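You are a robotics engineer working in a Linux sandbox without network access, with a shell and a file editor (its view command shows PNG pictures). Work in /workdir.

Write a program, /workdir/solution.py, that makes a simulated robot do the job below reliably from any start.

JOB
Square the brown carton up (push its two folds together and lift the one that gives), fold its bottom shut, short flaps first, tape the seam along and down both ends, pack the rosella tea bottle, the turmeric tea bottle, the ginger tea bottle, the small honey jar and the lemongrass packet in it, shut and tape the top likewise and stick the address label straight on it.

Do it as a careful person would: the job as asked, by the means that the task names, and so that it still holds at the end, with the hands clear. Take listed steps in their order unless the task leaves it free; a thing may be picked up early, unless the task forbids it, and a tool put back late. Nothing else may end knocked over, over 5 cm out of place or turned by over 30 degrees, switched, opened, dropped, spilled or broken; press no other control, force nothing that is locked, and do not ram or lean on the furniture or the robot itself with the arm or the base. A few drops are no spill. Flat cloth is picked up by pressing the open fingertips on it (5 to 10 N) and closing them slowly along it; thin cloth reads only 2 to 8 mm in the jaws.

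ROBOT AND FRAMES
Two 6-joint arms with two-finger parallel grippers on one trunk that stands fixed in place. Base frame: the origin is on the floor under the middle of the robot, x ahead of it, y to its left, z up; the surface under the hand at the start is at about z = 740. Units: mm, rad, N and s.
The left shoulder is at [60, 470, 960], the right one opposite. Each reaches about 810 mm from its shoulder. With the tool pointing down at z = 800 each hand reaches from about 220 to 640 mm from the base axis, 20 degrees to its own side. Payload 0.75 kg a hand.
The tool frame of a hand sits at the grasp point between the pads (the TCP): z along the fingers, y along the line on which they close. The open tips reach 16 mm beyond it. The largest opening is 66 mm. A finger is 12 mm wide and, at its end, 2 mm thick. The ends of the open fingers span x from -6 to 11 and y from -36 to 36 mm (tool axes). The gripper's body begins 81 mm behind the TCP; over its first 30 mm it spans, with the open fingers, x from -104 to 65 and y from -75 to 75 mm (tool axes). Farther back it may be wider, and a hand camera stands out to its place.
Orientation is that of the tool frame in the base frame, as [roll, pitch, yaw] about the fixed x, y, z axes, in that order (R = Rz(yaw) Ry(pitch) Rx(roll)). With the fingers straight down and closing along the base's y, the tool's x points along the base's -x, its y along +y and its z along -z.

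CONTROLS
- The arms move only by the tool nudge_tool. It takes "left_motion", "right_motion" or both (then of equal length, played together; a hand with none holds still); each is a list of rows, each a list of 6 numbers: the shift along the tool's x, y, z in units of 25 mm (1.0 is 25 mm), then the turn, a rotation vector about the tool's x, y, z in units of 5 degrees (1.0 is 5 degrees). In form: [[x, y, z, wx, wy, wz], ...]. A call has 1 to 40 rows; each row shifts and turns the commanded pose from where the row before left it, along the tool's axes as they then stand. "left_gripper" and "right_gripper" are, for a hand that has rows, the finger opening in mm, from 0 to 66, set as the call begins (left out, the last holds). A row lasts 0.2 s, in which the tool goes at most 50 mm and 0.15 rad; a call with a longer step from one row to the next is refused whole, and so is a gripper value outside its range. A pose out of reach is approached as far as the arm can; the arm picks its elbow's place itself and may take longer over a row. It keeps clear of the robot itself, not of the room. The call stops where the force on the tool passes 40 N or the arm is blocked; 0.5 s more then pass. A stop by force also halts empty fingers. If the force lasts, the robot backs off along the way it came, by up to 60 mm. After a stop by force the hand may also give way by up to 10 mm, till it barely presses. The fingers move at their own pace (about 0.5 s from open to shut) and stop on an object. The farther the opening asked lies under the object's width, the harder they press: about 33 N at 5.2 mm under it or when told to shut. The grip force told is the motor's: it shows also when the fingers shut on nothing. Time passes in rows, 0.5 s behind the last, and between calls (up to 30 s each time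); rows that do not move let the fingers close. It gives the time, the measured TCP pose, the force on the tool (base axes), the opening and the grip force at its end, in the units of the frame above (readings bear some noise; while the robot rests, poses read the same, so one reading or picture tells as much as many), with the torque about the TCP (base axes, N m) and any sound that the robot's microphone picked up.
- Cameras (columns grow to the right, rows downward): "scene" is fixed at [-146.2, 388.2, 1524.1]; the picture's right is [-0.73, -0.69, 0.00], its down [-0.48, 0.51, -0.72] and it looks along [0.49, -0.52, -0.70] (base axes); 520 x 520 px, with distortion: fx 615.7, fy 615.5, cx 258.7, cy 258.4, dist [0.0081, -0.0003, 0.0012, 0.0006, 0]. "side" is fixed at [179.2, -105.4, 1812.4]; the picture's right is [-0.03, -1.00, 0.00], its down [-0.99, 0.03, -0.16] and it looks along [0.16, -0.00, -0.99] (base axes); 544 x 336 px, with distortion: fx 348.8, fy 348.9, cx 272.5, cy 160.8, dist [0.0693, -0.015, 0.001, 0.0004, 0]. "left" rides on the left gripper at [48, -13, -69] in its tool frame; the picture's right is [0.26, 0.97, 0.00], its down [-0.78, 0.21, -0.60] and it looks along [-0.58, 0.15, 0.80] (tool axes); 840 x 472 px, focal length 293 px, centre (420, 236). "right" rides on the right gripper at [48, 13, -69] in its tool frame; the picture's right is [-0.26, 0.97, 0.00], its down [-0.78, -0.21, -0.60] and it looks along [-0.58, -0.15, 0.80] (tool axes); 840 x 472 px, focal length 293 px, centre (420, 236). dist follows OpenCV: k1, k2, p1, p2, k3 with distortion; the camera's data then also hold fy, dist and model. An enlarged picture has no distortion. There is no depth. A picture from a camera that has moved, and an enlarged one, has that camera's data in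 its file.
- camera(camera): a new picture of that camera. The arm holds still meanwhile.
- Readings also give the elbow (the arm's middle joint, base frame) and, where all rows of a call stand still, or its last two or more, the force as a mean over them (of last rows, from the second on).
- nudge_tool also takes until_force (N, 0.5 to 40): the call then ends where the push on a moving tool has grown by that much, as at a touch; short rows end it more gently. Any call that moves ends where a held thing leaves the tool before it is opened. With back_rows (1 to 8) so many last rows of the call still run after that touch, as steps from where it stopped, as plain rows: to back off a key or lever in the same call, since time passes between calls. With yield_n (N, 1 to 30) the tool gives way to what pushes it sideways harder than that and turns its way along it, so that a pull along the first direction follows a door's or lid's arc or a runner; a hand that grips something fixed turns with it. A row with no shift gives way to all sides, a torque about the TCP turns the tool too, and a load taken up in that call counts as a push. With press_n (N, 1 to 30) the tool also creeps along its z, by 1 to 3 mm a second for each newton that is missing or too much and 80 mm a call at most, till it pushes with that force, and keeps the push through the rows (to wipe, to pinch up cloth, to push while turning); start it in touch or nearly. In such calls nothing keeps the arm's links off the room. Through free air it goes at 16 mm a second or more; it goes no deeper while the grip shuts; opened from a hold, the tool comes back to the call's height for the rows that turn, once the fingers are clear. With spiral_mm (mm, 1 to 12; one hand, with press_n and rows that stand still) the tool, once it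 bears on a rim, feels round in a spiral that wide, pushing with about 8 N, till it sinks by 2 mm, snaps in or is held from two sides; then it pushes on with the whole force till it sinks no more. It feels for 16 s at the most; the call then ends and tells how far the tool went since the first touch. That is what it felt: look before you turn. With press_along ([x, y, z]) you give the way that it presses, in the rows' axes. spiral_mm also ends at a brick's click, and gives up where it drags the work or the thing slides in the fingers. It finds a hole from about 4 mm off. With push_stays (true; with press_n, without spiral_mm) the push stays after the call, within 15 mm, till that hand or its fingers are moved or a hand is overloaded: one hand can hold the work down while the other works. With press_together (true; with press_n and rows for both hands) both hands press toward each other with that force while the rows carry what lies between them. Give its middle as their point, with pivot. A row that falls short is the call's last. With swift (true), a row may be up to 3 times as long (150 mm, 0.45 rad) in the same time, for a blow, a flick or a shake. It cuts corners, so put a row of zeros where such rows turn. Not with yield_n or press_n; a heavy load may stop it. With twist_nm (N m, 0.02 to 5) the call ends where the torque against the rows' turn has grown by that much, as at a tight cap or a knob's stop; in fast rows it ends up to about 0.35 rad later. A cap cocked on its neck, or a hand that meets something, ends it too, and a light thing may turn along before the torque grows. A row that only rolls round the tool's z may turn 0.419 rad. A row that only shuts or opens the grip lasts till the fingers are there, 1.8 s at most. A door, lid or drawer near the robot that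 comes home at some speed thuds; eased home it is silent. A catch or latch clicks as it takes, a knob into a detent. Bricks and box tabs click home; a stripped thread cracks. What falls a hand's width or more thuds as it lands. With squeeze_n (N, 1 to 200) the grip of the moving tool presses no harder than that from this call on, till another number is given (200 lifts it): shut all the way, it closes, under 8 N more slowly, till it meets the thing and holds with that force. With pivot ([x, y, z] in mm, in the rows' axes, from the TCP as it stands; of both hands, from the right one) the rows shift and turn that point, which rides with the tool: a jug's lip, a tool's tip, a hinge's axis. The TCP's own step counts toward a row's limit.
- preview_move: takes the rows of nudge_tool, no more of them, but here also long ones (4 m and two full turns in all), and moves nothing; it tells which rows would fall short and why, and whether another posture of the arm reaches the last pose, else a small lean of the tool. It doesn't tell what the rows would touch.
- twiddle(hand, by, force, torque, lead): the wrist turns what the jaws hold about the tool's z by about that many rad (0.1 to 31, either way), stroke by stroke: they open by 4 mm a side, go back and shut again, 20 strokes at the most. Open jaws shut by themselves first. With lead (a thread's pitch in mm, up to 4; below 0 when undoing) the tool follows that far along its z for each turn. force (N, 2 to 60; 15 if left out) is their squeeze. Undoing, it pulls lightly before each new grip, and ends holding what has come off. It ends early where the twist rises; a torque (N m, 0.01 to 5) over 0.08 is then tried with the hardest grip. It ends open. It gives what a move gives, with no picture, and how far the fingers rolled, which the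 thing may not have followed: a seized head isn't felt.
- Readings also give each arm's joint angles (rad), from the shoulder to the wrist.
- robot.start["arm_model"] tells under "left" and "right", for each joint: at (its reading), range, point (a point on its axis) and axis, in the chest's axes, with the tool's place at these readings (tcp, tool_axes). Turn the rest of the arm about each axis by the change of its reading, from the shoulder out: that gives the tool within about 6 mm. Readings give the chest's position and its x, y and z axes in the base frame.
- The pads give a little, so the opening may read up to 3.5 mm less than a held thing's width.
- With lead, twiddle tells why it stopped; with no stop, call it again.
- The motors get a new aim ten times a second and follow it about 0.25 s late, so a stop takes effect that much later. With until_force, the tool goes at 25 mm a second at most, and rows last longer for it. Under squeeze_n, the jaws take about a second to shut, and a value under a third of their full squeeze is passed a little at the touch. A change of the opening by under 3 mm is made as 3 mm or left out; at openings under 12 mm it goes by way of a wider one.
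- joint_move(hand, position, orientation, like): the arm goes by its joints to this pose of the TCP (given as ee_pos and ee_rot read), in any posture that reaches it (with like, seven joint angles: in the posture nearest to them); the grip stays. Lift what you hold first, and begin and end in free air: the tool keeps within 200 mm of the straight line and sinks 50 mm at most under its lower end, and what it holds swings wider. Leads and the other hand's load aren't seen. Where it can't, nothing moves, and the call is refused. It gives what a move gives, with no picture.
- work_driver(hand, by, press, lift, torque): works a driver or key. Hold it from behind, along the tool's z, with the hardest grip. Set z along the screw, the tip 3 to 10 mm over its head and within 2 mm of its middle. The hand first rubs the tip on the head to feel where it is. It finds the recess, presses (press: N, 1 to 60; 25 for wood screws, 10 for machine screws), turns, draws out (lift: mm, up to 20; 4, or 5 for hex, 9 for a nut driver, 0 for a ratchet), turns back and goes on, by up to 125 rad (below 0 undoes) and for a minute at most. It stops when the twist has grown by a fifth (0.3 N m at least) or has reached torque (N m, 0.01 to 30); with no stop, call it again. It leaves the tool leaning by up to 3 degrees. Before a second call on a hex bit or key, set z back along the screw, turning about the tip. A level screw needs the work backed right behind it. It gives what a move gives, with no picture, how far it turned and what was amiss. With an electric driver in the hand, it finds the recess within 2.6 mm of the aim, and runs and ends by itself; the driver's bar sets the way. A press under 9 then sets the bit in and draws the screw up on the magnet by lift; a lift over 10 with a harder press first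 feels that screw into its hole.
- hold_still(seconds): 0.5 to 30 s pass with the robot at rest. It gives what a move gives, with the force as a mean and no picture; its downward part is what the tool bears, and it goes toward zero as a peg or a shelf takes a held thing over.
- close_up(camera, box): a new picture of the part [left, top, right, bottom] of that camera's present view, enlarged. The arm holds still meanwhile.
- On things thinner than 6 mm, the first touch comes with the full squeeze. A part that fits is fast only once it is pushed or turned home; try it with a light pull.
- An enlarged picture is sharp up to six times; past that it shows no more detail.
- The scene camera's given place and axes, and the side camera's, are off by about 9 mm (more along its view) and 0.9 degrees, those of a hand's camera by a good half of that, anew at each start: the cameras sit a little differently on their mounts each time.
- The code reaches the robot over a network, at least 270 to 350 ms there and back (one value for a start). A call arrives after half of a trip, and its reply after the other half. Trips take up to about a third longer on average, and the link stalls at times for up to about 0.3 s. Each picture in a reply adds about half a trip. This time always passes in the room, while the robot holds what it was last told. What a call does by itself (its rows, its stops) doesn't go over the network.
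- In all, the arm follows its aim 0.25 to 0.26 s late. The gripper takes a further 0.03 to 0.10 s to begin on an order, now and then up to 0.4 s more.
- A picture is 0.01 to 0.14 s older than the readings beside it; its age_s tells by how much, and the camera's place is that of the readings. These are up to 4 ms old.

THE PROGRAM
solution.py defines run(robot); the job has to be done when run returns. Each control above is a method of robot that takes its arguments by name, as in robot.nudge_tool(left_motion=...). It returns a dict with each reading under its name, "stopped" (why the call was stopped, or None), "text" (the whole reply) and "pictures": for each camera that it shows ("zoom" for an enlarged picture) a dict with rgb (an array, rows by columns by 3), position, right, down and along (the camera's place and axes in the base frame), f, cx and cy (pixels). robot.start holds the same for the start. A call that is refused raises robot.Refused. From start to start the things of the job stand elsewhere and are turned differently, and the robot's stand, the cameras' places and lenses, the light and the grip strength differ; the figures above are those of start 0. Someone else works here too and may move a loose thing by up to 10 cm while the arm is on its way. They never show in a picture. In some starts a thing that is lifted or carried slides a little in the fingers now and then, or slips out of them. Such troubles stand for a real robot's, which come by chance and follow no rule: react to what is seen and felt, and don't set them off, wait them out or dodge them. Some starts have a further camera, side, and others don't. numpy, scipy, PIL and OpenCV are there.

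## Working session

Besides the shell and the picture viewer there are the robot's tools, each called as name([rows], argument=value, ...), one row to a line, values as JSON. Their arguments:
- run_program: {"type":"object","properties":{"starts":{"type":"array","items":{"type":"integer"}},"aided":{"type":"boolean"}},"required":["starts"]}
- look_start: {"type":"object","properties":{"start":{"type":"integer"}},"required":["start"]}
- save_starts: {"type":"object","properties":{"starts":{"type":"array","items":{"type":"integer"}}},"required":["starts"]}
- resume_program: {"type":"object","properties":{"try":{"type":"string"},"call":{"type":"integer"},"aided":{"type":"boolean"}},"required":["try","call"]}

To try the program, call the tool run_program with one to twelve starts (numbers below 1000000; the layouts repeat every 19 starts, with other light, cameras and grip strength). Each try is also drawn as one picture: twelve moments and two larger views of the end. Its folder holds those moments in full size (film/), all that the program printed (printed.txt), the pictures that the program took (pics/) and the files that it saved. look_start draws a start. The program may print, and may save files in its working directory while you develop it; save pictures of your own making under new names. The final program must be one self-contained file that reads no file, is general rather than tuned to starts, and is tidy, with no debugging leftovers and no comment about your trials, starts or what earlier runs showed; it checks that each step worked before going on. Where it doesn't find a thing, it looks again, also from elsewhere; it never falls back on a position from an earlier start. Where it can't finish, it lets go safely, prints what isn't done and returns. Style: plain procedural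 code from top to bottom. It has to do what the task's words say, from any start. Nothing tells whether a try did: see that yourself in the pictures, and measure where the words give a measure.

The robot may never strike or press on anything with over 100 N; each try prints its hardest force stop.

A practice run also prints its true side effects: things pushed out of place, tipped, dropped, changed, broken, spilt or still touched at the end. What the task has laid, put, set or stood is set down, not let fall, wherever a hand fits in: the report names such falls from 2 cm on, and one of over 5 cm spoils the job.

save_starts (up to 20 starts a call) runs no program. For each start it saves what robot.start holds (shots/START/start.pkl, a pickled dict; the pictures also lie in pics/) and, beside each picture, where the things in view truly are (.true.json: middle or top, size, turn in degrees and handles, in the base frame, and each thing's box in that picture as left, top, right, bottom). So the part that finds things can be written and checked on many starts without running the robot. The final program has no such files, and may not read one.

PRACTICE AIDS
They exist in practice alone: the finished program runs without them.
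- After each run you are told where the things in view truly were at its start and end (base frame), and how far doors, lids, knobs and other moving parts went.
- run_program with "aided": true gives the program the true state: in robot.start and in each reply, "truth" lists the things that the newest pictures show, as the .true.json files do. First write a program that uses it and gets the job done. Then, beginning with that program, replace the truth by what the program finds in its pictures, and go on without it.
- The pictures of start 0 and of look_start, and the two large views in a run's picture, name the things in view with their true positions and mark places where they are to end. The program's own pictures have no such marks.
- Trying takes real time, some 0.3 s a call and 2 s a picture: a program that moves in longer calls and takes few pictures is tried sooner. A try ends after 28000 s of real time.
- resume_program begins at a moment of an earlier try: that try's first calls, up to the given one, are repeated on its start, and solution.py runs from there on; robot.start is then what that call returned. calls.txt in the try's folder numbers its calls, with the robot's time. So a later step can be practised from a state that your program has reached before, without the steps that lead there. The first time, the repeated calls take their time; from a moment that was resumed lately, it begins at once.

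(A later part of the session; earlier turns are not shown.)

```bash
cd /workdir/dev; cat room.py see.py
```

```text
REST = {"left": pose([360, 430, 1000], down(rad(-80), rad(20))), "right": pose([360, -440, 1080], down(rad(80), rad(20)))}


def solid(T, xs, ys, zs, radius=0):
    """A box in a frame, grown by a radius."""
    low, high = np.array([xs, ys, zs], float).T
    return inv(T @ pose((low + high) / 2)), (high - low) / 2, radius


def furnish(near, far):
    """The table, the board behind it and the robot's own stand as obstacles."""
    world, wide = np.eye(4), (-2000, 2000)
    G["room"]["table"] = [solid(world, (near, 2000), wide, (0, TABLE))]
    G["room"]["board"] = [solid(pose([far, 0, TABLE], Ry(rad(12))), (0, 300), (-480, 120), (0, 420))]
    G["room"]["stand"] = [solid(world, (-500, 172), wide, (0, 834))] + [solid(pose(p), (0, 0), (0, 0), (-130, -20), 88) for p in SHOULDER.values()]


def hand_balls(hand, opening):
    """Balls (x, y, z, radius) in the tool's axes that cover a hand and its wrist."""
    balls = [(51, -13 if hand == "left" else 13, -82, 18), (30, 0, -98, 14), (-58, 0, -118, 29), (-88, 0, -118, 29),
             (0, 0, -130, 42), (0, 0, -165, 42), (0, 0, -200, 47)]
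    balls += [(x, y, -88, 15) for x in (-12, 12) for y in np.linspace(-62, 62, 7)]
    for z in (13, 5, -6, -20, -38, -60):
        r = 0.2 * (16 - z) + 1.5
        wide = 6 + 0.34 * (16 - z) - r
        balls += [(x, side * (opening / 2 + r - 1), z, r) for side in (-1, 1) for x in (-wide, wide)]
    return np.array(balls, float)


def carried(T, balls):
    return np.c_[at(T, balls[:, :3]), balls[:, 3]]


def arm_balls(hand, q, opening):
    T, elbow, wrist = fk(hand, q)
    forearm = np.c_[np.linspace(wrist, elbow, 7)[1:], np.full(6, 42)]
    return np.vstack([carried(T, hand_balls(hand, opening)), forearm])


def distance(balls, solids):
    """The least gap between balls and solids."""
    if not solids:
        return 1000.0
    frames, halves, radii = (np.array(column) for column in zip(*solids))
    d = np.abs(balls[:, :3] @ frames[:, :3, :3].transpose(0, 2, 1) + frames[:, None, :3, 3]) - halves[:, None]
    return float((np.linalg.norm(np.maximum(d, 0), axis=2) + np.minimum(d.max(2), 0) - radii[:, None] - balls[:, 3]).min())


def obstacles(*without):
    return [s for name, solids in G["room"].items() if not name.startswith(without) for s in solids]


def posture(hand, T, flip=False):
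    """Joint angles for a pose that lies well within the arm's reach, else None."""
    q = ik(hand, T, flip)
    if q is None or np.linalg.norm(at(T, [0, 0, -HAND]) - SHOULDER[hand]) > 599 or abs(q[4]) < 0.15:
        return None
    return q if within(q - G["zero"][hand], 0.06) else None


def room_for(hand, poses, opening, solids, load=None):
    """The least gap that the arm and its load keep at these poses; -1000 if one is out of reach."""
    postures = [posture(hand, T) for T in poses]
    if any(q is None for q in postures) or (len(poses) > 1 and np.abs(np.diff(postures, axis=0)).max() > 2.5):
        return -1000.0
    balls = [arm_balls(hand, q, opening) for q in postures] + ([] if load is None else [carried(T, load) for T in poses])
    return distance(np.vstack(balls), solids)


def route(hand, start, goal):
    """Joint angles at which to stop on a free way to the goal."""
    other = "left" if hand == "right" else "right"
    solids, others = obstacles(), arm_balls(other, joints(other), gap(other))

    def room(q):
        balls = arm_balls(hand, q, gap(hand))
        apart = np.linalg.norm(balls[:, None, :3] - others[:, :3], axis=2) - balls[:, 3:] - others[:, 3]
        return min(distance(balls, solids), apart.min() - 25)

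    ends = [(fk(hand, q)[0][:3, 3], room(q)) for q in (start, goal)]

    def free(q):
        need = min(25, *(gap_ + 0.15 * np.linalg.norm(fk(hand, q)[0][:3, 3] - p) for p, gap_ in ends)) - 4
        return within(q - G["zero"][hand], 0.01) and room(q) > need

    chance = np.random.default_rng(0)
    for spread in np.linspace(0, 0.7, 1500):
        vias = [start + (goal - start) * t + chance.normal(0, spread, 6) for t in (0.25, 0.75)] if spread else []
        legs = list(zip([start] + vias, vias + [goal]))
        if all(free(q) and q[2] > 0.45 for q in vias) and all(
                free(q) for a, b in legs for q in np.linspace(a, b, 3 + int(np.abs(b - a).max() / 0.05))[1:-1]):
            return [q for a, b in legs for q in np.linspace(a, b, 2 + int((np.abs(b - a) * [1, 1, 1, 0.8, 1, 0.3]).max() / 0.9))[1:]]
    raise Trouble(f"the {hand} hand finds no free way")


def set_grip(hand, opening, **options):
    return rel(hand, [0, 0, 0], grip=opening, rest=3, **options)


def go(hand, T, opening=None, flip=False):
    """Take an empty hand to a pose by a free way, its fingers set first."""
    if opening is not None and abs(gap(hand) - opening) > 2:
        set_grip(hand, opening, squeeze_n=200)
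    goal = ik(hand, T, flip)
    if goal is None:
        raise Trouble(f"the {hand} hand cannot reach {np.round(T[:3, 3])}")
    for q in route(hand, joints(hand), goal):
        swing(hand, q)


def rest(*hands):
    for hand in hands or SHOULDER:
        if np.abs(G["aim"][hand] - REST[hand]).max() > 0.01:
            go(hand, REST[hand], 66)


def withdraw(*hands):
    """Back the hands out along their fingers and upward, as far as they can."""
    for hand in hands:
        back = -G["aim"][hand][:3, 2]
        for shift in (40 * back + 30 * Z, 40 * back, 20 * back):
            if ik(hand, shifted(G["aim"][hand], shift)) is not None:
                rel(hand, shift, step=10)
                break


def tip_at(point, R, end=(4, 0, 16)):
    """The pose with the fingers' ends at a point."""
    return pose(np.asarray(point, float) - R @ end, R)


def leant(T, axis=None):
    """A pose of the left hand, leant about its fingertips toward the shoulder as far as the arm needs to reach it."""
    tip = at(T, (2, 0, 15))
    toward = np.cross(SHOULDER["left"] - tip, T[:3, 2])
    for angle in range(20):
        P = tip_at(tip, rotv(toward if axis is None else axis * (axis @ toward), rad(angle)) @ T[:3, :3], (2, 0, 15))
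        if np.linalg.norm(at(P, [0, 0, -HAND]) - SHOULDER["left"]) < 600:
            break
    return P


def bearing(hand, point):
    return math.atan2(point[1] - SHOULDER[hand][1], point[0] - SHOULDER[hand][0])


def tint(view):
    """Log brightness and two log colour ratios of each pixel, less those of the table's wood."""
    logs = cv2.LUT(view["rgb"], np.log(np.arange(4, 260, dtype=np.float32)))
    return cv2.transform(logs, np.c_[[[0, 1, 0], [-1, 1, 0], [0, -1, 1]], -G["wood"].get(view["camera"], np.zeros(3))])


def sampled(view, image, points):
    """The image's values at a 2-D array of points; NaN outside of it."""
    uv = project(view, points).astype(np.float32)
    return cv2.remap(image, uv[..., 0], uv[..., 1], cv2.INTER_LINEAR, borderValue=(math.nan,) * 3)


def grid(xs, ys, z, mm):
    x, y = np.meshgrid(np.arange(*xs, mm), np.arange(*ys, mm), indexing="ij")
    return np.dstack([x, y, np.full(x.shape, float(z))])


def learn_wood(views):
    points, found = grid((280, 700), (-500, 330), TABLE, 10), {}
    for view in views:
        c = sampled(view, tint(view), points)
        found.setdefault(view["camera"], []).append(c[c[..., 0] > 4.3])
    G["wood"] = {camera: np.median(np.vstack(c), 0) for camera, c in found.items()}


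def ramp(value, none, full):
    return np.clip((value - none) / (full - none), 0, 1)


COLOURS = {
    "wood": lambda l, a, b: ramp(np.hypot(a + 0.02, b), 0.16, 0.08) * ramp(l, -0.8, -0.6),
    "shade": lambda l, a, b: ramp(l, 0.1, -0.7),
    "white": lambda l, a, b: ramp(l, -0.1, 0.15) * ramp(b, 0.12, 0.22) * ramp(a, 0.36, 0.28),
    "gold": lambda l, a, b: ramp(b, -0.15, -0.4) * ramp(a, -0.4, -0.25) * ramp(a, 0.25, 0.15),
    "green": lambda l, a, b: ramp(a - 0.5 * np.maximum(b, 0), 0.1, 0.25) * ramp(b, 0.4, 0.3),
    "blue": lambda l, a, b: ramp(b, 0.42, 0.55) * ramp(a, 0.25, 0.35),
}


def is_robot(c):
    return (c[..., 0] < -0.55) & (np.hypot(c[..., 1] - 0.15, c[..., 2] - 0.35) < 0.25)


def chart(views, colour, points):
    """How much the points of a level plane show that colour, over all views in which no arm hides them."""
    total, weights = 0, 1e-4
    for view in views:
        c = sampled(view, tint(view), points)
        ray = view["T"][:3, 3] - points
        weight = np.isfinite(c[..., 0]) * np.where(is_robot(c), 0.1, 1) * ray[..., 2] ** 2 / (ray ** 2).sum(-1)
        total, weights = total + weight * COLOURS[colour](*np.nan_to_num(c).transpose(2, 0, 1)), weights + weight
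    return (total / weights).astype(np.float32)


def filled(views, points, panels=()):
    """How likely points lie in a thing, which is so where no view shows the table's wood behind them."""
    full = np.ones(points.shape[:2], np.float32)
    for view in views:
        wood = COLOURS["wood"](*np.nan_to_num(sampled(view, tint(view), points), nan=9).transpose(2, 0, 1))
        full *= 1 - 0.75 * wood * ~hidden(view["T"][:3, 3], points.reshape(-1, 3), panels).reshape(full.shape)
    return full


def beyond(u, v, centre, half, radius=0):
    """How far points lie outside of a rectangle with rounded corners; below 0 inside."""
    du, dv = np.abs(u - centre[0]) - half[0], np.abs(v - centre[1]) - half[1]
    return np.hypot(np.maximum(du, 0), np.maximum(dv, 0)) + np.minimum(np.maximum(du, dv), 0) - radius


def places(values, points, shapes, yaws=(0,), number=1, allowed=True):
    """The best places (score, frame) for shapes that are high in a chart and low round it."""
    mm = points[1, 0, 0] - points[0, 0, 0]
    n = int(max(math.hypot(*np.abs(c) + h) + r + 12 for c, h, r in shapes) / mm)
    x, y = np.mgrid[-n:n + 1, -n:n + 1] * mm
    scores = []
    for yaw in yaws:
        u, v = x * math.cos(yaw) + y * math.sin(yaw), y * math.cos(yaw) - x * math.sin(yaw)
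        kernel = 0
        for shape in shapes:
            d = beyond(u, v, *shape)
            inner, outer = (d < 0) & (d > -25), (d > 2) & (d < 12)
            kernel = kernel + (inner / inner.sum() - outer / outer.sum()) / len(shapes)
        scores.append(cv2.filter2D(values, -1, kernel, borderType=cv2.BORDER_REPLICATE))
    score, turn, found = np.max(scores, 0) * allowed, np.argmax(scores, 0), []
    for _ in range(number):
        i = np.unravel_index(score.argmax(), score.shape)
        found.append((float(score[i]), pose([*points[i][:2], TABLE], Rz(yaws[turn[i]]))))
        score[np.linalg.norm(points - points[i], axis=-1) < 32] = 0
    return found


def block(xs, ys, zs):
    return np.array([[x, y, z] for x in xs for y in ys for z in zs], float)


def drum(centre, radius, zs):
    a = np.arange(24) * math.pi / 12
    return np.vstack([np.c_[centre[0] + radius * np.cos(a), centre[1] + radius * np.sin(a), np.full(24, z)] for z in zs])


def nudged(T, x):
    """The frame shifted on the table and turned about the upright (degrees)."""
    return pose(T[:3, 3] + [x[0], x[1], 0], Rz(rad(x[2]) if len(x) > 2 else 0) @ T[:3, :3])


def hidden(eye, points, panels):
    """Which points lie behind one of the panels (rectangles given by their corners)."""
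    out = np.zeros(len(points), bool)
    for a, b, c, _ in panels:
        normal = unit(np.cross(b - a, c - a))
        t = ((a - eye) @ normal) / ((points - eye) @ normal + 1e-9)
        hit = eye + t[:, None] * (points - eye) - a
        u, v = hit @ (b - a) / ((b - a) @ (b - a)), hit @ (c - a) / ((c - a) @ (c - a))
        out |= (t > 0) & ((1 - t) * np.linalg.norm(points - eye, axis=1) > 8) & (np.abs(u - 0.5) < 0.52) & (np.abs(v - 0.5) < 0.52)
    return out


def profiles(view, image, model, x, reach, panels):
    """Edge strength across the outlines of a model's convex parts, and how its numbers shift them (mm)."""
    eye, first, spots = view["T"][:3, 3], 0, []
    for part in model(x):
        d = (part - eye) @ axes(part.mean(0) - eye, (1, 0.1, 0.01))
        hull = cv2.convexHull((d[:, :2] / np.maximum(d[:, 2:], 1)).astype(np.float32), returnPoints=False)[:, 0]
        for a, b in zip(hull, np.roll(hull, -1)):
            n = math.ceil(np.linalg.norm(part[a] - part[b]) / 8)
            spots += [(first + a, first + b, (k + 0.5) / n) for k in range(n)]
        first += len(part)
    a, b, t = np.array(spots).T
    ends = [(c[a.astype(int)], c[b.astype(int)]) for c in (np.vstack(model(x + d)) for d in [0, *np.eye(len(x)) * 0.1])]
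    P, *moved = [A + (B - A) * t[:, None] for A, B in ends]
    along = ends[0][1] - ends[0][0]
    along /= np.linalg.norm(along, axis=1, keepdims=True)
    across = np.cross(along, P - eye)
    across /= np.linalg.norm(across, axis=1, keepdims=True)
    lines = P[:, None] + across[:, None] * np.arange(-reach - 2, reach + 2.1, 0.5)[:, None]
    c = np.mean([sampled(view, image, lines + along[:, None] * s) for s in np.linspace(-3, 3, 7)], 0)
    c = cv2.GaussianBlur(c, (5, 1), 1)
    strength = np.linalg.norm(c[:, 6:-2] - c[:, 2:-6], axis=-1)
    seen = np.isfinite(strength[:, 2 * reach]) & ~hidden(eye, P, panels)
    shifts = np.array([((M - P) * across).sum(1) / 0.1 for M in moved]).T
    return np.nan_to_num(strength / (strength + 0.12))[seen], shifts[seen]


def fit(views, model, spans, panels=None, dark=False):
    """The numbers, within their spans, that lay a model's outlines on the views' edges, and how well (0 to 1)."""
    x, spans, score = np.zeros(len(spans)), np.array(spans, float), 0
    steps = np.stack(np.meshgrid(*[np.linspace(-1, 1, (41, 21, 13, 7, 5)[len(x) - 1])] * len(x)), -1).reshape(-1, len(x))
    images = [tint(view) for view in views]
    for image in [] if dark else images:
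        robot = cv2.erode(is_robot(image).astype(np.uint8), np.ones((5, 5), np.uint8))
        image[cv2.dilate(robot, np.ones((11, 11), np.uint8)) > 0] = math.nan
    for share in (1, 0.4, 0.15, 0.06):
        reach = int(4 + 2.5 * share * spans.max())
        found = [profiles(view, image, model, x, reach, panels(x) if panels else []) for view, image in zip(views, images)]
        strength, shifts = np.vstack([f[0] for f in found]), np.vstack([f[1] for f in found])
        if len(strength) < 10:
            return x, 0
        blur = max(0.3, share * np.abs(shifts * spans).mean(0).max() * (steps[1] - steps[0]).max())
        index = np.clip(np.rint(2 * (shifts @ (steps * spans * share).T + reach)).astype(int), 0, 4 * reach)
        scores = np.take_along_axis(cv2.GaussianBlur(strength, (6 * int(blur) + 3, 1), blur), index, 1).mean(0)
        x, score = x + steps[scores.argmax()] * spans * share, scores.max()
    return x, score


def sharpest(views, point, number=20):
    """The views that show a point largest."""
    sizes = [view["K"][0, 0] / at(inv(view["T"]), point)[2] for view in views]
    shown = [np.all(np.abs(project(view, point)[::-1] / view["size"] - 0.5) < 0.48) for view in views]
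    return [views[i] for i in np.argsort(sizes)[::-1] if shown[i] and sizes[i] > 0][:number]


def refined(views, T, parts, spans, **options):
    views = sharpest(views, at(T, np.vstack(parts).mean(0)))
    if not views:
        return T, 0
    x, score = fit(views, lambda x: [at(nudged(T, x), part) for part in parts], spans, **options)
    return nudged(T, x), score
```

```bash
cd /workdir/dev; sed -n 1,110p s1.py; cat s6.py | sed -n 100,170p; cat kp.py t22.py
```

```text
TOUR = {
    "left": [
        (0.68, -0.02, 1.79, 0, 1.37, 0.16), (1.12, 0.3, 0.87, 0.07, 2.04, 0.69), (-0.26, 0.4, 1.69, 0.63, 1.96, -0.51),
        (1.22, 0.1, 0.98, -0.69, 1.53, -2.04), (1.07, 0.07, 2.42, -1.96, 0.99, 0.02), (0.84, 0.75, 0.78, -0.29, 1.87, -1.54),
        (0.96, 0.26, 1.87, -0.58, 0.39, -1.32), (0.68, -0.45, 2.53, 0.41, 0.43, -1.86), (-0.51, -0.35, 2.54, 1.03, 0.96, -2.21),
        (-0.51, 0.25, 2.14, 0.76, 1.8, -2.19), (-0.28, 0.46, 1.74, 1.08, 1.59, -1.65), (0.39, -0.24, 2.44, 1.7, 1.16, -0.75),
        (0.98, 0.13, 2.01, 0.9, 0.49, 0.06), (0.55, -0.77, 2.46, 1.4, 0.55, 0.25), (0.8, 0.26, 2.02, 1.68, 0.51, -0.47),
        (-0.59, -0.4, 2.54, 1.09, 1.65, 0.91), (-0.28, -0.21, 2.68, 1.83, 0.6, 1.63), (1.17, -0.15, 1.43, -0.42, 1.12, 2.44),
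        (0.42, 0.66, 0.68, 1.16, 1.83, 1.59)],
    "right": [
        (0.68, -0.02, 1.79, 0, 1.37, 0.16), (1.2, 0.17, 1, -0.45, 1.93, 0.12), (1.07, 0.03, 2.05, -1.82, 0.54, -1.25),
        (1.22, 0.36, 1.58, -0.69, 1.35, -0.95), (-0.3, 0.47, 1.44, 0.62, 1.98, -1.09), (-0.54, -0.68, 2.5, 0.55, 0.89, -1.82),
        (-0.34, -0.64, 1.97, 0.75, 1.42, -2.53), (1.16, 0.24, 0.83, -0.76, 1.53, -1.84), (1.16, 0.46, 0.74, -1.01, 1.97, -1.91),
        (-0.8, -0.09, 2.57, 1, 1.52, -0.68), (-0.7, -0.08, 2.64, 1.38, 1.49, -0.31), (-0.7, -0.48, 2.26, 1.06, 1.76, 0.57),
        (0.61, 0.37, 1.85, 1.62, 0.62, 0.03), (0.68, -0.51, 2.28, 1.46, 0.35, 0.96), (-0.7, -0.2, 2.5, 0.9, 1.15, 2.37),
        (0.83, -0.58, 2.36, 0.04, 0.78, 1.68), (0.85, 0.11, 2.09, -0.89, 0.34, 2.59), (0.51, -0.62, 2.02, 0.69, 0.76, 1.08),
        (0.09, 0.36, 0.77, 1.4, 1.92, 1.84)],
}
LOOKOUTS = [("left", pose([330, 130, 1080], down(rad(-50), rad(-10)))), ("right", pose([330, -170, 1130], down(rad(50), rad(10)))),
            ("left", pose([400, 300, 1040], down(rad(-20), rad(-15)))), ("right", pose([400, -600, 1020], down(rad(80), rad(-10))))]


def views_of(point, radius, hands=SHOULDER):
    return [close_view(camera, point, radius) for camera in G["fixed"]] + [picture(hand) for hand in hands]


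def calibrate():
    """Show the hands' cameras the table from many postures and correct the arms' readings by them."""
    furnish(175, 560)
    G["room"]["unknown"] = [solid(np.eye(4), (0, 900), (-900, 600), (TABLE, 870))]
    for hand in SHOULDER if tool("left")[1, 3] < -tool("right")[1, 3] else ("right", "left"):
        go(hand, fk(hand, TOUR[hand][0])[0], 66)
    views = []
    for stop in zip(*TOUR.values()):
        move(*[between(hand, G["aim"][hand], fk(hand, q)[0], 30)[1:] for hand, q in zip(TOUR, stop)], step=36, turn=0.12)
        views += [picture(hand) for hand in SHOULDER]
    go(*LOOKOUTS[-1])
    views.append(picture("right"))
    rest()
    for camera in ("scene", "side"):
        try:
            views.append(picture(camera))
            G["fixed"][camera] = views[-1]
        except Trouble:
            pass
    views += views_of([650, -200, 850], 300) + views_of([400, 50, 770], 300, ()) + views_of([380, -400, 750], 300, ())
    agreeing = adjust(views)
    note("calibrated", agreeing, G["base"][2], {h: np.degrees(z).round(1) for h, z in G["zero"].items()})  #D
    if agreeing < 300:
        raise Trouble("the cameras' pictures do not agree")
    for hand in SHOULDER:
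        G["aim"][hand], G["cmd"][hand] = tool(hand), shifted(G["cmd"][hand], G["base"])
    learn_wood(views)
    find_table(views)
    return views


def sought(finder, what, views):
    """What a finder makes of the views; where it finds nothing, the hands look from elsewhere too."""
    for hand, lookout in LOOKOUTS + [(None, None)]:
        found = finder(views)
        keep(what, views)  #D
        if found is not None:
            rest()
            return found
        if hand:
            rest(*[h for h in SHOULDER if h != hand])
            go(hand, lookout, 66)
            views = views + [picture(hand)]
    raise Trouble(f"the {what} cannot be seen")


def survey():
    views = calibrate()
    G["goods"] = dict.fromkeys(["jar", "packet", "bottle 1", "bottle 2", "bottle 3"])
    G["gun"], G["label"] = sought(find_gun, "tape gun", views), sought(find_label, "label", views)
    sought(find_flat, "flat carton", views)
    look_for_goods()
    del G["room"]["unknown"]
    G["work"] = pose([max(355, G["table"]["near"] + 105), -160, TABLE], Rz(rad(68)))
    fit_frame()  #D


def look_for_goods():
    rest()
    sought(find_goods, "goods", views_of([400, 80, 790], 330))
    audit_goods()  #D


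def good_balls(name):
    """Balls that cover a good, in its own frame."""
    good = kind_of(name)
    r = good["radius"] or 27
    return np.array([(x, 0, z, r) for x in (-good["half"][0] / 2, good["half"][0] / 2) for z in np.linspace(r - 4, good["height"] - r, 4)])


def width_of(name):
    return kind_of(name)["widths"][attitude_of(G["goods"][name])]


def opening_for(name):
    return min(66, width_of(name) + 18)


def grip_options(hand, name, T, leans):
    """Headings, leans and the point for a grip on a standing good's top, or on a fallen one's middle from the end that is to rise."""
    good, k = kind_of(name), attitude_of(T)
    if k == 0:
    press_label(L, -38)
    rel("right", [0, 0, 0], rest=2)
    rel("right", [0, 0, 60], step=10)


def stick_label():
    for _ in range(4):
        rest()
        G["label"] = sought(find_label, "label", views_of(G["label"][:3, 3], 200))
        hold = label_plan()
        try:
            take_label(*hold)
        except Trouble as why:
            report(why)
            set_grip("left", 24)
            withdraw("left")
            continue
        path = bring_label(*hold[1:])
        if path:
            break
    else:
        raise Trouble("the label does not come off its feeder")
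    lay_label(path)
    rest("left")
    views = look_at_carton(10)
    keep("labelled", views); audit_label(label_place())  #D
    rest()
    T = label_offset(views, LYING)
    if T is None or abs(heading_of(T)) > rad(8):
        raise Trouble("the label does not lie straight on the carton")


def let_go():
    """Lower whatever a hand still holds till it rests on something, open and draw back."""
    for hand in SHOULDER:
        try:
            forget()
            while 1 < gap(hand) < 55 and G["now"][hand + "_grasp_force"] > 3 and (tool(hand) - G["aim"][hand])[2, 3] < 5:
                rel(hand, [0, 0, -8], step=4)
            G["load"][hand] = None
            set_grip(hand, 66, squeeze_n=200)
            withdraw(hand)
            rest(hand)
        except Trouble as why:
            print(f"The {hand} hand stays where it is: {why}.")


STEPS = [("finding the things", survey), ("squaring the carton up", square_up), ("standing it up", stand_up),
         ("folding the bottom", fold_flaps), ("taping the bottom", tape_seam), ("turning it over", turn_over), ("packing", pack),
         ("folding the top", fold_flaps), ("taping the top", tape_seam), ("sticking the label on", stick_label)]


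def run(robot):
    begin(robot)
    for i, (name, step) in enumerate(STEPS):
        if i < G.get("step", 0) or i > G.get("until", 99): continue  #D
        G["step"] = i; note("==", i, name, G["n"], round(G["now"]["time_s"]))  #D
        try:
            step()
        except Exception as why:
            note("FAILED", why, G.get("why")); raise  #D
            print(f"Stopped because {why}. Not done: {', '.join(name for name, _ in STEPS[i:])}.")
            return let_go()
    print("The carton is packed, taped and labelled.")
"""load the program's modules and the kept views of a try"""
import sys,pickle,glob,os,time
_M='lib cam cal see room find'.split()+[os.path.basename(f)[:-3] for f in sorted(glob.glob('/workdir/dev/s[0-9].py'))]
for _f in _M: exec(compile(open(f'/workdir/dev/{_f}.py').read(),_f,'exec'))
np.set_printoptions(precision=2,suppress=True,linewidth=200)
def note(*a): print(*[round(float(x),2) if isinstance(x,(float,np.floating)) else x for x in a])
keep=st=cs=audit_goods=audit_carton=lambda *a,**k:0
def show_frame(T): return f"({T[0,3]:.1f},{T[1,3]:.1f},{deg(math.atan2(-T[0,1],T[1,1])):.1f})"
def rdir(run,start): return glob.glob(f'/workdir/runs/{run:03d}_start{start}')[0]
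def kept(run,start,tag=None):
    K=pickle.load(open(rdir(run,start)+'/kept.pkl','rb'))
    for k in K: k['dir']=rdir(run,start)
    return [k for k in K if tag is None or k['tag'].startswith(tag)]
import functools
@functools.lru_cache(None)
def picfiles(d):
    ns=[r['n'] for r in pickle.load(open(d+'/rec.pkl','rb')) if r['name'] in('camera','close_up')]
    fs=sorted(glob.glob(d+'/pics/*.png'),key=lambda f:int(os.path.basename(f).split('_')[0]))
    return dict(zip(ns[::-1],fs[::-1]))
def use(k):
    G.update(pickle.loads(pickle.dumps(k['G']))); vs=[]
    for v in k['views']:
        vs.append(dict(v,rgb=cv2.imread(picfiles(k['dir'])[int(v['file'].split('_')[0])])[:,:,::-1].copy()))
    return vs
def show(ims,c=3,f='/tmp/a.png'):
    ims=[i if i.dtype==np.uint8 else (np.clip(i,0,1)*255).astype(np.uint8) for i in ims]
    h=max(i.shape[0] for i in ims); w=max(i.shape[1] for i in ims)
    ims=[np.pad(i if i.ndim==3 else np.dstack([i]*3),((0,h-i.shape[0]),(0,w-i.shape[1]),(0,0))) for i in ims]
    c=min(c,len(ims)); ims+=[ims[0]*0]*(-len(ims)%c)
    cv2.imwrite(f,np.vstack([np.hstack(ims[i:i+c]) for i in range(0,len(ims),c)])[:,:,::-1])
def outline(v,parts,col=(0,255,0)):
    im=v['rgb'].copy() if 'im' not in v else v['im']
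    for p in parts: cv2.polylines(im,[cv2.convexHull((project(v,p)*8).astype(np.int32))],True,col,1,cv2.LINE_AA,3)
    return im
exec(open('/workdir/dev/kp.py').read())
k=kept(95,109,'tape gun')[-1]; v=use(k); t=k['truth']['blue tape gun']
K=pose(t['centre'],Rz(rad(t['yaw']))@Ry(rad(-3.3))@Rx(math.pi))
ims=[]
for w in v:
    P=grid((-180,180),(-90,90),-29,0.6); im=np.nan_to_num(sampled(w,w['rgb'].astype(np.float32),at(K,P))).astype(np.uint8).transpose(1,0,2).copy()
    for x in range(-150,151,50): cv2.line(im,(int((x+180)/.6),0),(int((x+180)/.6),300),(255,255,255),1)
    for y in (-50,0,50): cv2.line(im,(0,int((y+90)/.6)),(600,int((y+90)/.6)),(255,255,255),1)
    ims.append(im)
    print(w['camera'],[np.round(sampled(w,cv2.blur(tint(w),(3,3)),at(K,[[p]]))[0,0],2).tolist() for p in ((20,-10,-29),(36,55,-23),(-120,-17,-14))])
show(ims,2)
```

```bash
cd /workdir/runs; ls 093_start109 095_start109; tail -5 093_start109/printed.txt; tail -12 095_start109/printed.txt
```

```text
093_start109:
calls.txt
film
film.png
pics
printed.txt
solution.py

095_start109:
calls.txt
film
film.png
kept.pkl
log.txt
pics
printed.txt
rec.pkl
solution.py
Looking again, because a move was stopped (stopped in row 6 (right hand): the held thing left the tool; the commanded pose is now the measured one).
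Stopped because the tape gun cannot be seen. Not done: taping the bottom, turning it over, packing, folding the top, taping the top, sticking the label on.
```

```bash
cd /workdir/runs; for s in 100 101 102 103 104 105 106 107 108 109 110 111; do echo "== $s"; cat 093_start$s/printed.txt; grep -n -i "left the\|stopped" 093_start$s/calls.txt | cut -c1-220; done
```

```text
== 100
Looking again, because the packet is not where it was.
The carton is packed, taped and labelled.
== 101
Looking again, because a move was stopped (stopped in row 6 (right hand): the held thing left the tool; the commanded pose is now the measured one).
The carton is packed, taped and labelled.
== 102
Looking again, because the tape gun is not where it was.
The carton is packed, taped and labelled.
== 103
Looking again, because the jar is not where it was.
The carton is packed, taped and labelled.
== 104
The carton is packed, taped and labelled.
== 105
The carton is packed, taped and labelled.
== 106
Looking again, because a move was stopped (stopped in row 7 (right hand): the held thing left the tool; the commanded pose is now the measured one).
Looking again, because a move was stopped (stopped in row 6 (right hand): the held thing left the tool; the commanded pose is now the measured one).
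The carton is packed, taped and labelled.
== 107
Looking again, because a flap does not give.
Looking again, because a move was stopped (stopped in row 1 (left hand): the held thing left the tool; the commanded pose is now the measured one).
Looking again, because a move was stopped (stopped in row 4 (left hand): the held thing left the tool; the commanded pose is now the measured one).
The carton is packed, taped and labelled.
== 108
The carton is packed, taped and labelled.
== 109
Looking again, because a move was stopped (stopped in row 6 (right hand): the held thing left the tool; the commanded pose is now the measured one).
Stopped because the tape gun cannot be seen. Not done: taping the bottom, turning it over, packing, folding the top, taping the top, sticking the label on.
== 110
Looking again, because a move was stopped (stopped in row 10 (left hand): the held thing left the tool; the commanded pose is now the measured one).
The carton is packed, taped and labelled.
== 111
The carton is packed, taped and labelled.
```

```bash
cd /workdir/runs; head -c 600 093_start109/calls.txt; echo; sed -n '378,396p' 093_start109/calls.txt | cut -c1-200; for s in 101 106 107 110; do wc -l 093_start$s/calls.txt; done; cat ../dev/mkres.py | head -40; cat ../dev/dbg.py
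```

```text
1 1.9 s joint_move
2 3.4 s joint_move
3 10.2 s nudge_tool
4 10.5 s camera
5 11.0 s camera
6 18.0 s nudge_tool
7 18.3 s camera
8 18.7 s camera
9 25.9 s nudge_tool
10 26.2 s camera
11 26.7 s camera
12 33.9 s nudge_tool
13 34.2 s camera
14 34.7 s camera
15 41.8 s nudge_tool
16 42.1 s camera
17 42.5 s camera
18 49.7 s nudge_tool
19 50.0 s camera
20 50.5 s camera
21 57.6 s nudge_tool
22 57.9 s camera
23 58.3 s camera
24 65.3 s nudge_tool
25 65.6 s camera
26 66.0 s camera
27 73.2 s nudge_tool
28 73.5 s camera
29 74.0 s camera
30 83.0 s nudge_tool
31 85.6 s nudge_tool
32 85.9 s camera
33 86.3 s camer
1123 093_start101/calls.txt
1116 093_start106/calls.txt
1214 093_start107/calls.txt
1159 093_start110/calls.txt
#!/usr/bin/env python3
"""mkres.py run start call -> res.py holding the program's state after that call of that try"""
import sys,pickle,base64,glob,zlib
run,start,n=map(int,sys.argv[1:4])
d=glob.glob(f'/workdir/runs/{run:03d}_start{start}')[0]
R=pickle.load(open(d+'/rec.pkl','rb'))
total=len(open(d+'/calls.txt').read().strip().splitlines())
i=next(k for k,r in enumerate(R) if r['n']==n)
print(d,'calls',total,'last n',R[-1]['n'],R[i]['name'],'-> resume at call',n+total-R[-1]['n'])
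assert 'G' in R[i], [r['n'] for r in R[max(0,i-5):i+6] if 'G' in r]
now=next((r['reply'] for r in R[i::-1] if 'left_ee_pos' in r['reply']),None)
tr={t['name']:dict(t,n=r['n']) for r in R[:i+1] for t in r['reply'].get('truth',[])}
open('/workdir/dev/res.py','w').write(f'''
def begin(robot):
    import base64,zlib
    g,now,tr=pickle.loads(zlib.decompress(base64.b64decode({base64.b64encode(zlib.compress(pickle.dumps((R[i]['G'],now,tr))))!r})))
    G.update(g); G["robot"]=robot; G["last"]=robot.start; G["now"]=robot.start if "left_ee_pos" in robot.start else now
    TRUTH.update(tr); G["n"]={n+total-R[-1]['n']}
''')


import time, pickle, json, builtins, copy
_log = open("log.txt", "w")
np.set_printoptions(precision=1, suppress=True, linewidth=220)
def note(*a):
    builtins.print(*[round(float(x), 2) if isinstance(x, (float, np.floating)) else x for x in a], file=_log, flush=True)
import resource
def show_frame(T): return f"({T[0,3]:.0f},{T[1,3]:.0f},{deg(math.atan2(-T[0,1],T[1,1])):.0f})"
REC, KEPT, TRUTH = [], [], {}
G["n"] = 0
def state():
    return copy.deepcopy({k: ({c: {a: b for a, b in w.items() if a not in ("rgb", "truth")} for c, w in v.items()} if k == "fixed" else v) for k, v in G.items() if k not in ("robot", "now", "last")})
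_call = call
def call(name, **args):
    if REC and name not in ("camera", "close_up") or REC and REC[-1]["name"] not in ("camera", "close_up"): REC[-1]["G"] = state()
    r = _call(name, **args)
    G["n"] += 1
    REC.append({"name": name, "args": args, "n": G["n"], "reply": {k: v for k, v in r.items() if k not in ("pictures", "text")}})
    for t in r.get("truth", []): TRUTH[t["name"]] = dict(t, n=G["n"])
    return r
_picture = picture
def picture(camera, box=None):
    v = _picture(camera, box); v["file"] = f"{G['n']:03d}_{'zoom' if box else camera}"; return v
def truth(name=None, age=0):
    F, d = G.get("frame", np.eye(4)), {}
    for n, t in TRUTH.items():
        if t["n"] < G["n"] - age: continue
        d[n] = t = dict(t)
        for k in ("centre", "top"):
            if t.get(k) is not None and np.ndim(t[k]) == 1: t[k] = at(F, t[k]).round(1)
        if t.get("yaw") is not None: t["yaw"] = round(t["yaw"] + deg(math.atan2(F[1, 0], F[0, 0])), 1)
    return d if name is None else d.get(name) or next((t for n, t in d.items() if n.endswith(name)), None)
def keep(tag, views):
    KEPT.append({"tag": tag, "n": G["n"], "views": [{k: v for k, v in w.items() if k not in ("rgb", "tint")} for w in views], "G": state(), "truth": truth(age=6)})
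def st(tag="", hands=("left", "right")):
    s = f"{tag} #{G['n']} t={G['now']['time_s']:.0f}"
    for h in hands:
        T = tool(h); s += f" |{h[0]} {T[:3,3].round().astype(int)} e={(T[:3,3]-G['aim'][h][:3,3]).round().astype(int)} F={force(h).round().astype(int)} g={gap(h):.1f}"
    if G["now"].get("heard"): s += f" <{G['now']['heard']}>"
    note(s)
def cs(tag=""):
    d = truth(); s = "   " + tag; c = d.get("brown carton")
    if c: s += f" C={np.array(c['centre']).astype(int)} {c['yaw']:g}/{c['tilt']}"
    for n, t in sorted(d.items()):
        if t.get("now") and abs(t["now"]) > 2 and "back wall" not in n and "carton" in n:
            w = n.split()[2:]; s += " " + w[0][0] + w[1][0] + f"={t['now']:.0f}"
    note(s)
def _goods(age): return {n: t for n, t in truth(age=age).items() if n.endswith(("bottle", "jar", "packet"))}
def fit_frame():
    if not TRUTH: return
    mine = np.array([T[:2, 3] for T in G["goods"].values()] + [G["label"][:2, 3]])
    a = np.array([t["centre"][:2] for n, t in truth(age=99).items() if n.endswith(("bottle", "jar", "packet", "address label"))], float)
    b = mine[np.linalg.norm(mine - a[:, None], axis=2).argmin(1)]; A, B = a - a.mean(0), b - b.mean(0)
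    t = math.atan2((A[:, 0] * B[:, 1] - A[:, 1] * B[:, 0]).sum(), (A * B).sum()); G["frame"] = pose([*b.mean(0), 0], Rz(t)) @ pose([*-a.mean(0), 0])
    g = truth("tape gun", 99)
    note("frame", round(deg(t), 1), b.mean(0) - a.mean(0), "resid", np.linalg.norm(at(G["frame"], np.c_[a, 0 * a[:, 0]])[:, :2] - b, axis=1).max(), {k: int(v) for k, v in G["table"].items()}, "gun", g and (g["centre"][:2] - G["gun"][:2, 3], round(g["yaw"] - deg(heading_of(G["gun"])), 1)))
    audit_carton("flat", 99)
def audit_goods(recent=False):
    mine = np.array([T[:2, 3] for T in G["goods"].values()]).reshape(-1, 2); out = []
    for n, t in _goods(6).items():
        d = np.linalg.norm(mine - t["centre"][:2], axis=1).min() if len(mine) else 99
        if d > 2.5 or t.get("tilt", 0) > 3:
            if "carton" in G and np.abs(at(inv(G["carton"]["B"]), t["centre"])[:2]).max() < 110 and abs(at(inv(G["carton"]["B"]), t["centre"])[0]) < 78: continue
            out.append(f"{n.split()[0]} {t['centre'].round()} tilt {t.get('tilt')} off {d:.0f}")
    if out: note("   GOODS OFF", *out)
def audit_carton(tag, age=6):
    d = truth(age=age); c = d.get("brown carton")
    if tag == "flat":
        if c: note("   flat off", G["flat"][:2, 3] - c["centre"][:2], round(deg(heading_of(G["flat"])) - c["yaw"] - 90, 1))
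        return
    k = G["carton"]; B = k["B"]; s = f"{tag} #{G['n']} {show_frame(B)} shear {k['shear']:.0f} flaps {np.round(k['flaps']).astype(int)}"
    if c:
        g = lambda n: (d.get("brown carton " + n) or {}).get("now")
        th = g("left wall") or g("right wall") or 90; side = 1 if k["depth"] > 200 else -1
        root = at(B, [-76.8 * side * math.cos(rad(k["shear"])), -76.8 * side * math.sin(rad(k["shear"])), -65.5])
        w = "bottom" if side > 0 else "top"
        s += f" | off {root - c['centre']} yaw {deg(wrapped(math.atan2(-B[0,1],B[1,1]) - rad(c['yaw'] + 90), math.pi)):.1f} th {th:.0f} {[g(n + ' ' + w + ' flap') for n in (('back', 'front') if side > 0 else ('front', 'back')) + (('left', 'right') if side > 0 else ('left', 'right'))]}"
    note(s)
def true_gun(age):
    g = truth("tape gun", age)
    if not g: return None
    d = unit(g["centre"] - at(G.get("frame", np.eye(4)), g["handles"][0])); z = unit(np.cross(d, -tool("right")[:3, 1]))
    return pose(g["centre"], np.column_stack([d, np.cross(z, d), z]) @ Rz(-math.atan2(17, 103.4)))
def audit_gun(K):
    T = true_gun(4)
    if T is not None: note("     gun off: centre", at(inv(T), K[:3, 3]), "roller", at(inv(T) @ K, ROLLER) - ROLLER)
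def audit_roller(station, push, heard):
    B = G["carton"]["B"]; s = f"roll #{G['n']} {np.round(station).astype(int)} {np.round(push, 1)} fk {at(inv(B) @ tool('right'), G['point']['right']).round().astype(int)} {heard if heard != 'None' else ''}"
    T = true_gun(0)
    if T is not None: s += f" true {at(inv(B) @ T, ROLLER).round().astype(int)} g {gap('right'):.1f}"
    note(s)
def spy():
    if G.get("spy"): call("camera", camera="side" if "side" in G["fixed"] else "scene")
    cs()
def _near(kind, p, age=4):
    ts = [t for n, t in _goods(age).items() if n.endswith(kind)]
    return min(ts, key=lambda t: np.linalg.norm(t["centre"] - p)) if ts else None
def audit_held(name, T0, T):
    c = [0, 0, kind_of(name)["height"] / 2]; t = _near(name.split()[0], at(T, c))
    if t: note("     held off: before", at(inv(T0), t["centre"]) - c, "after", at(inv(T), t["centre"]) - c, "tilt", t.get("tilt"), round(deg(math.acos(min(1, T0[2, 2]))), 1), round(deg(math.acos(min(1, T[2, 2]))), 1))
def audit_packed(name, T):
    c = [0, 0, kind_of(name)["height"] / 2]; t = _near(name.split()[0], at(T, c), 6)
    if t: note("     true", at(inv(G["carton"]["B"]), t["centre"]), "tilt", t.get("tilt"))
def audit_label(L):
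    t = truth("address label", 6)
    if t: note("     label", at(inv(L), t["centre"]), "yaw", round(deg(wrapped(rad(t["yaw"] + 90) - heading_of(L), math.pi)), 1), "tilt", t.get("tilt"))

def report(why): note("TROUBLE", why)
def force(hand): return np.array(G["now"][hand + "_contact_force"])
```

```bash
cd /workdir/runs; cat > /tmp/df.py <<'E'
import sys,difflib
def seq(s):
    L=[l.split() for l in open(f'/workdir/runs/093_start{s}/calls.txt')]
    return ''.join({'nudge_tool':'n','camera':'c','close_up':'Z','joint_move':'j','hold_still':'h'}[l[3]] for l in L)
for s in map(int,sys.argv[1:]):
    q=seq(s); print(s)
    for i in range(280,len(q),160): print(i,q[i:i+160])
E
python3 /tmp/df.py 109 104 101 106
```

```text
109
280 cjjcZZnjjnjjnnnnnnnnnnjjnjcjjcZZnjjjncnnnnnnZZcjjjnnnnnnnnnnjjjnnnjcZZjjcjjjjcjjjcjjcnnjnnj
104
280 jjnnnnnnnnnnnjjjnjcjjcZZnjnnnnnnnnnnnnnnjnnnnnnnnnnnnnnnnnjcjjcZZnjjnjjnnnnnnnnnnjjnjcjjcZZnjjncnnnnnnZZcjjnnnnnnZZcnnnnnnnZZcnnnnnnnnnnnnnnnnnZZcnnnnnnnnnnnnjj
440 ZZcnnnnnnnnjjcZZjjcjjcZZjjjjjnjjnnnnnnnnnnnnnjjjjjcjjcZZjjcjjcZZjjjjnnnnnnnjjjcjjcZZjZZccjjncnnnnnZZcnnnnnnnnnjjZZccjjjnnncnnnnnZZcnnnnnnnnnnnnnnnjcjjcZZjZZccnj
600 ncnnnnnZZcnnnnnnnnnnnnnjjZZccnjjjnnncnnnnnZZcnnnnnnnnnnnnnnjcjjcZZjZZccnjjnncnnnnnZZcnnnnnnnnnnnnnnnjcjjcZZjZZccnjjnnncnnnnnZZcnnnnnnnnnnnnnjjZZccnjjjncnnnnnZZc
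760 nnnnnnnnnnnnnnnjcjjcZZjZZccnjncnnnnnZZcnnnnnnnnnnnjjZZccnjjjnnncnnnnnZZcnnnnnnnnnnnnnnnnnjcjjcZZnjjjnjjjnnnnnnnnnnnjjjnjcjjcZZnjnnnnnnnnnnnnjnnnnnnnnnnnnnnnjcjj
920 cZZnjjnjjnnnnnnnnnnjjnjjcjjcZZnjjncnnnnnnZZcjjnnnnnnZZcnnnnnnnZZcnnnnnnnnnnnnnnnnnZZcnnnnnnnnnnnnjjZZcnnnnnnnnjjcZZjjcjjcZZjZZccnjjjnnnnnnnnnnnnjcZZnnjnnnnnnnnn
1080 nnnnnnjjjnjjcjjcZZj
101
280 nnnnnjnnnnnnnnnnnnnnnjcjjcZZnjjnjjnnnnnnnnnnjjnjcjjcZZnjjncnnnnnnZZcjjjnnnnnnZZcnnnnnZZcnnnnnnnnnnnnnnnnnZZcnnnnnnnnnnnnnnjjZZcnnnnnnnnjjcZZjjcjjcZZjjjjjnjjnnnn
440 nnnnnnnnnjjjjjcjjcZZjjcjjcZZjjjjnnnnnnnjjjcjjcZZjZZccjjncnnnnnZZcnnnnnnnnnnjjZZccjjjnncnnnnnZZcnnnnnnnnnnnnnnnjcjjcZZjZZccnjjnnncnnnnnZZcnnnnnnnnnnnnnjjZZccnjjj
600 nnncnnnnnZZcnnnnnnnnnnnnnnjjjcjjcZZjZZccnjjncnnnnnZZcnnnnnnnnnnnjjZZccnjjnnncnnnnnnnjcjjcZZjjZZccnjjnnncnnnnnZZcnnnnnnnnnnnnnnnjcjjcZZjZZccnjncnnnnnZZcnnnnnnnnn
760 nnnnjjZZccnjjjnnncnnnnnZZcnnnnnnnnnnnnnnnjcjjcZZjZZccnjncnnnnnZZcnnnnnnnnnnnjjZZccnjjnnncnnnnnZZcnnnnnnnnnnnnnnnjcjjcZZnjjjnjjjnnnnnnnnnnnjjjnjcjjcZZnjnnnnnnnnn
920 nnnnjnnnnnnnnnnnnnnnnnjcjjcZZnjjnjjnnnnnnnnnnjjnjjcjjcZZnjjncnnnnnnZZcjjnnnnnnZZcnnnnnZZcnnnnnnnnnnnnnnnnnZZcnnnnnnnnnnnnnnjjZZcnnnnnnnnjjcZZjjcjjcZZjZZccnjjjnn
1080 nnnnnnnnnjcZZnnjnnnnnnnnnnnnnnnjjnjjcjjcZZj
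106
280 nnnnnnnnjnnnnnnnnnnnnnnnnnjcjjcZZnjjnjjnnnnnnnnnnjjnjcjjcZZnjjncnnnnnnZZcjjnnnnnnZZcnnnnnZZcnnnnnnnnnnnnnnnnnZZcnnnnnnnnnnnnjjZZcnnnnnnnnjjcZZjjcjjcZZjjjjnjjnnn
440 nnnnnnnnnnjjjjjcjjcZZjjcjjcZZjjjjnnnnnnnjjjcjjcZZjZZccjjcjjjncnnnnnZZcnnnnnnnnnnnjZZccjjjncnnnnnZZcnnnnnnnnnnnnnnnjcjjcZZjZZccnjncnnnnnZZcnnnnnnnnnnnjjZZccnjjjn
600 ncnnnnnZZcnnnnnnnnnnnnnnjcjjcZZjZZccnjjnnncnnnnnZZcnnnnnnnnnnnnnnnjcjjcZZjZZccnjjnnncnnnnnZZcnnnnnnnnnnnjjZZccnjjjncnnnnnZZcnnnnnnnnnnnnnnnjcjjcZZjZZccnjjncnnnn
760 nZZcnnnnnnnnnnjjZZccnjjjnnncnnnnnnnjcjjcZZjjZZccnjjjnnncnnnnnnnjcjjcZZjjZZccnjjjncnnnnnZZcnnnnnnnnnnnnnnnjcjjcZZnjjjnjjjnnnnnnnnnnnjjjnjcjjcZZnjnnnnnnnnnnnnnnjn
920 nnnnnnnnnnnnnnnnjcjjcZZnjjnjjnnnnnnnnnnjjnjjcjjcZZnjjncnnnnnnZZcjjnnnnnnZZcnnnnnZZcnnnnnnnnnnnnnnnnnZZcnnnnnnnnnnnnjjZZcnnnnnnnnjjcZZjjcjjcZZjZZccnjjjnnnnnnnnnn
1080 nnjcZZnnjnnnnnnnnnnnnnnnjjnjjcjjcZZj
```

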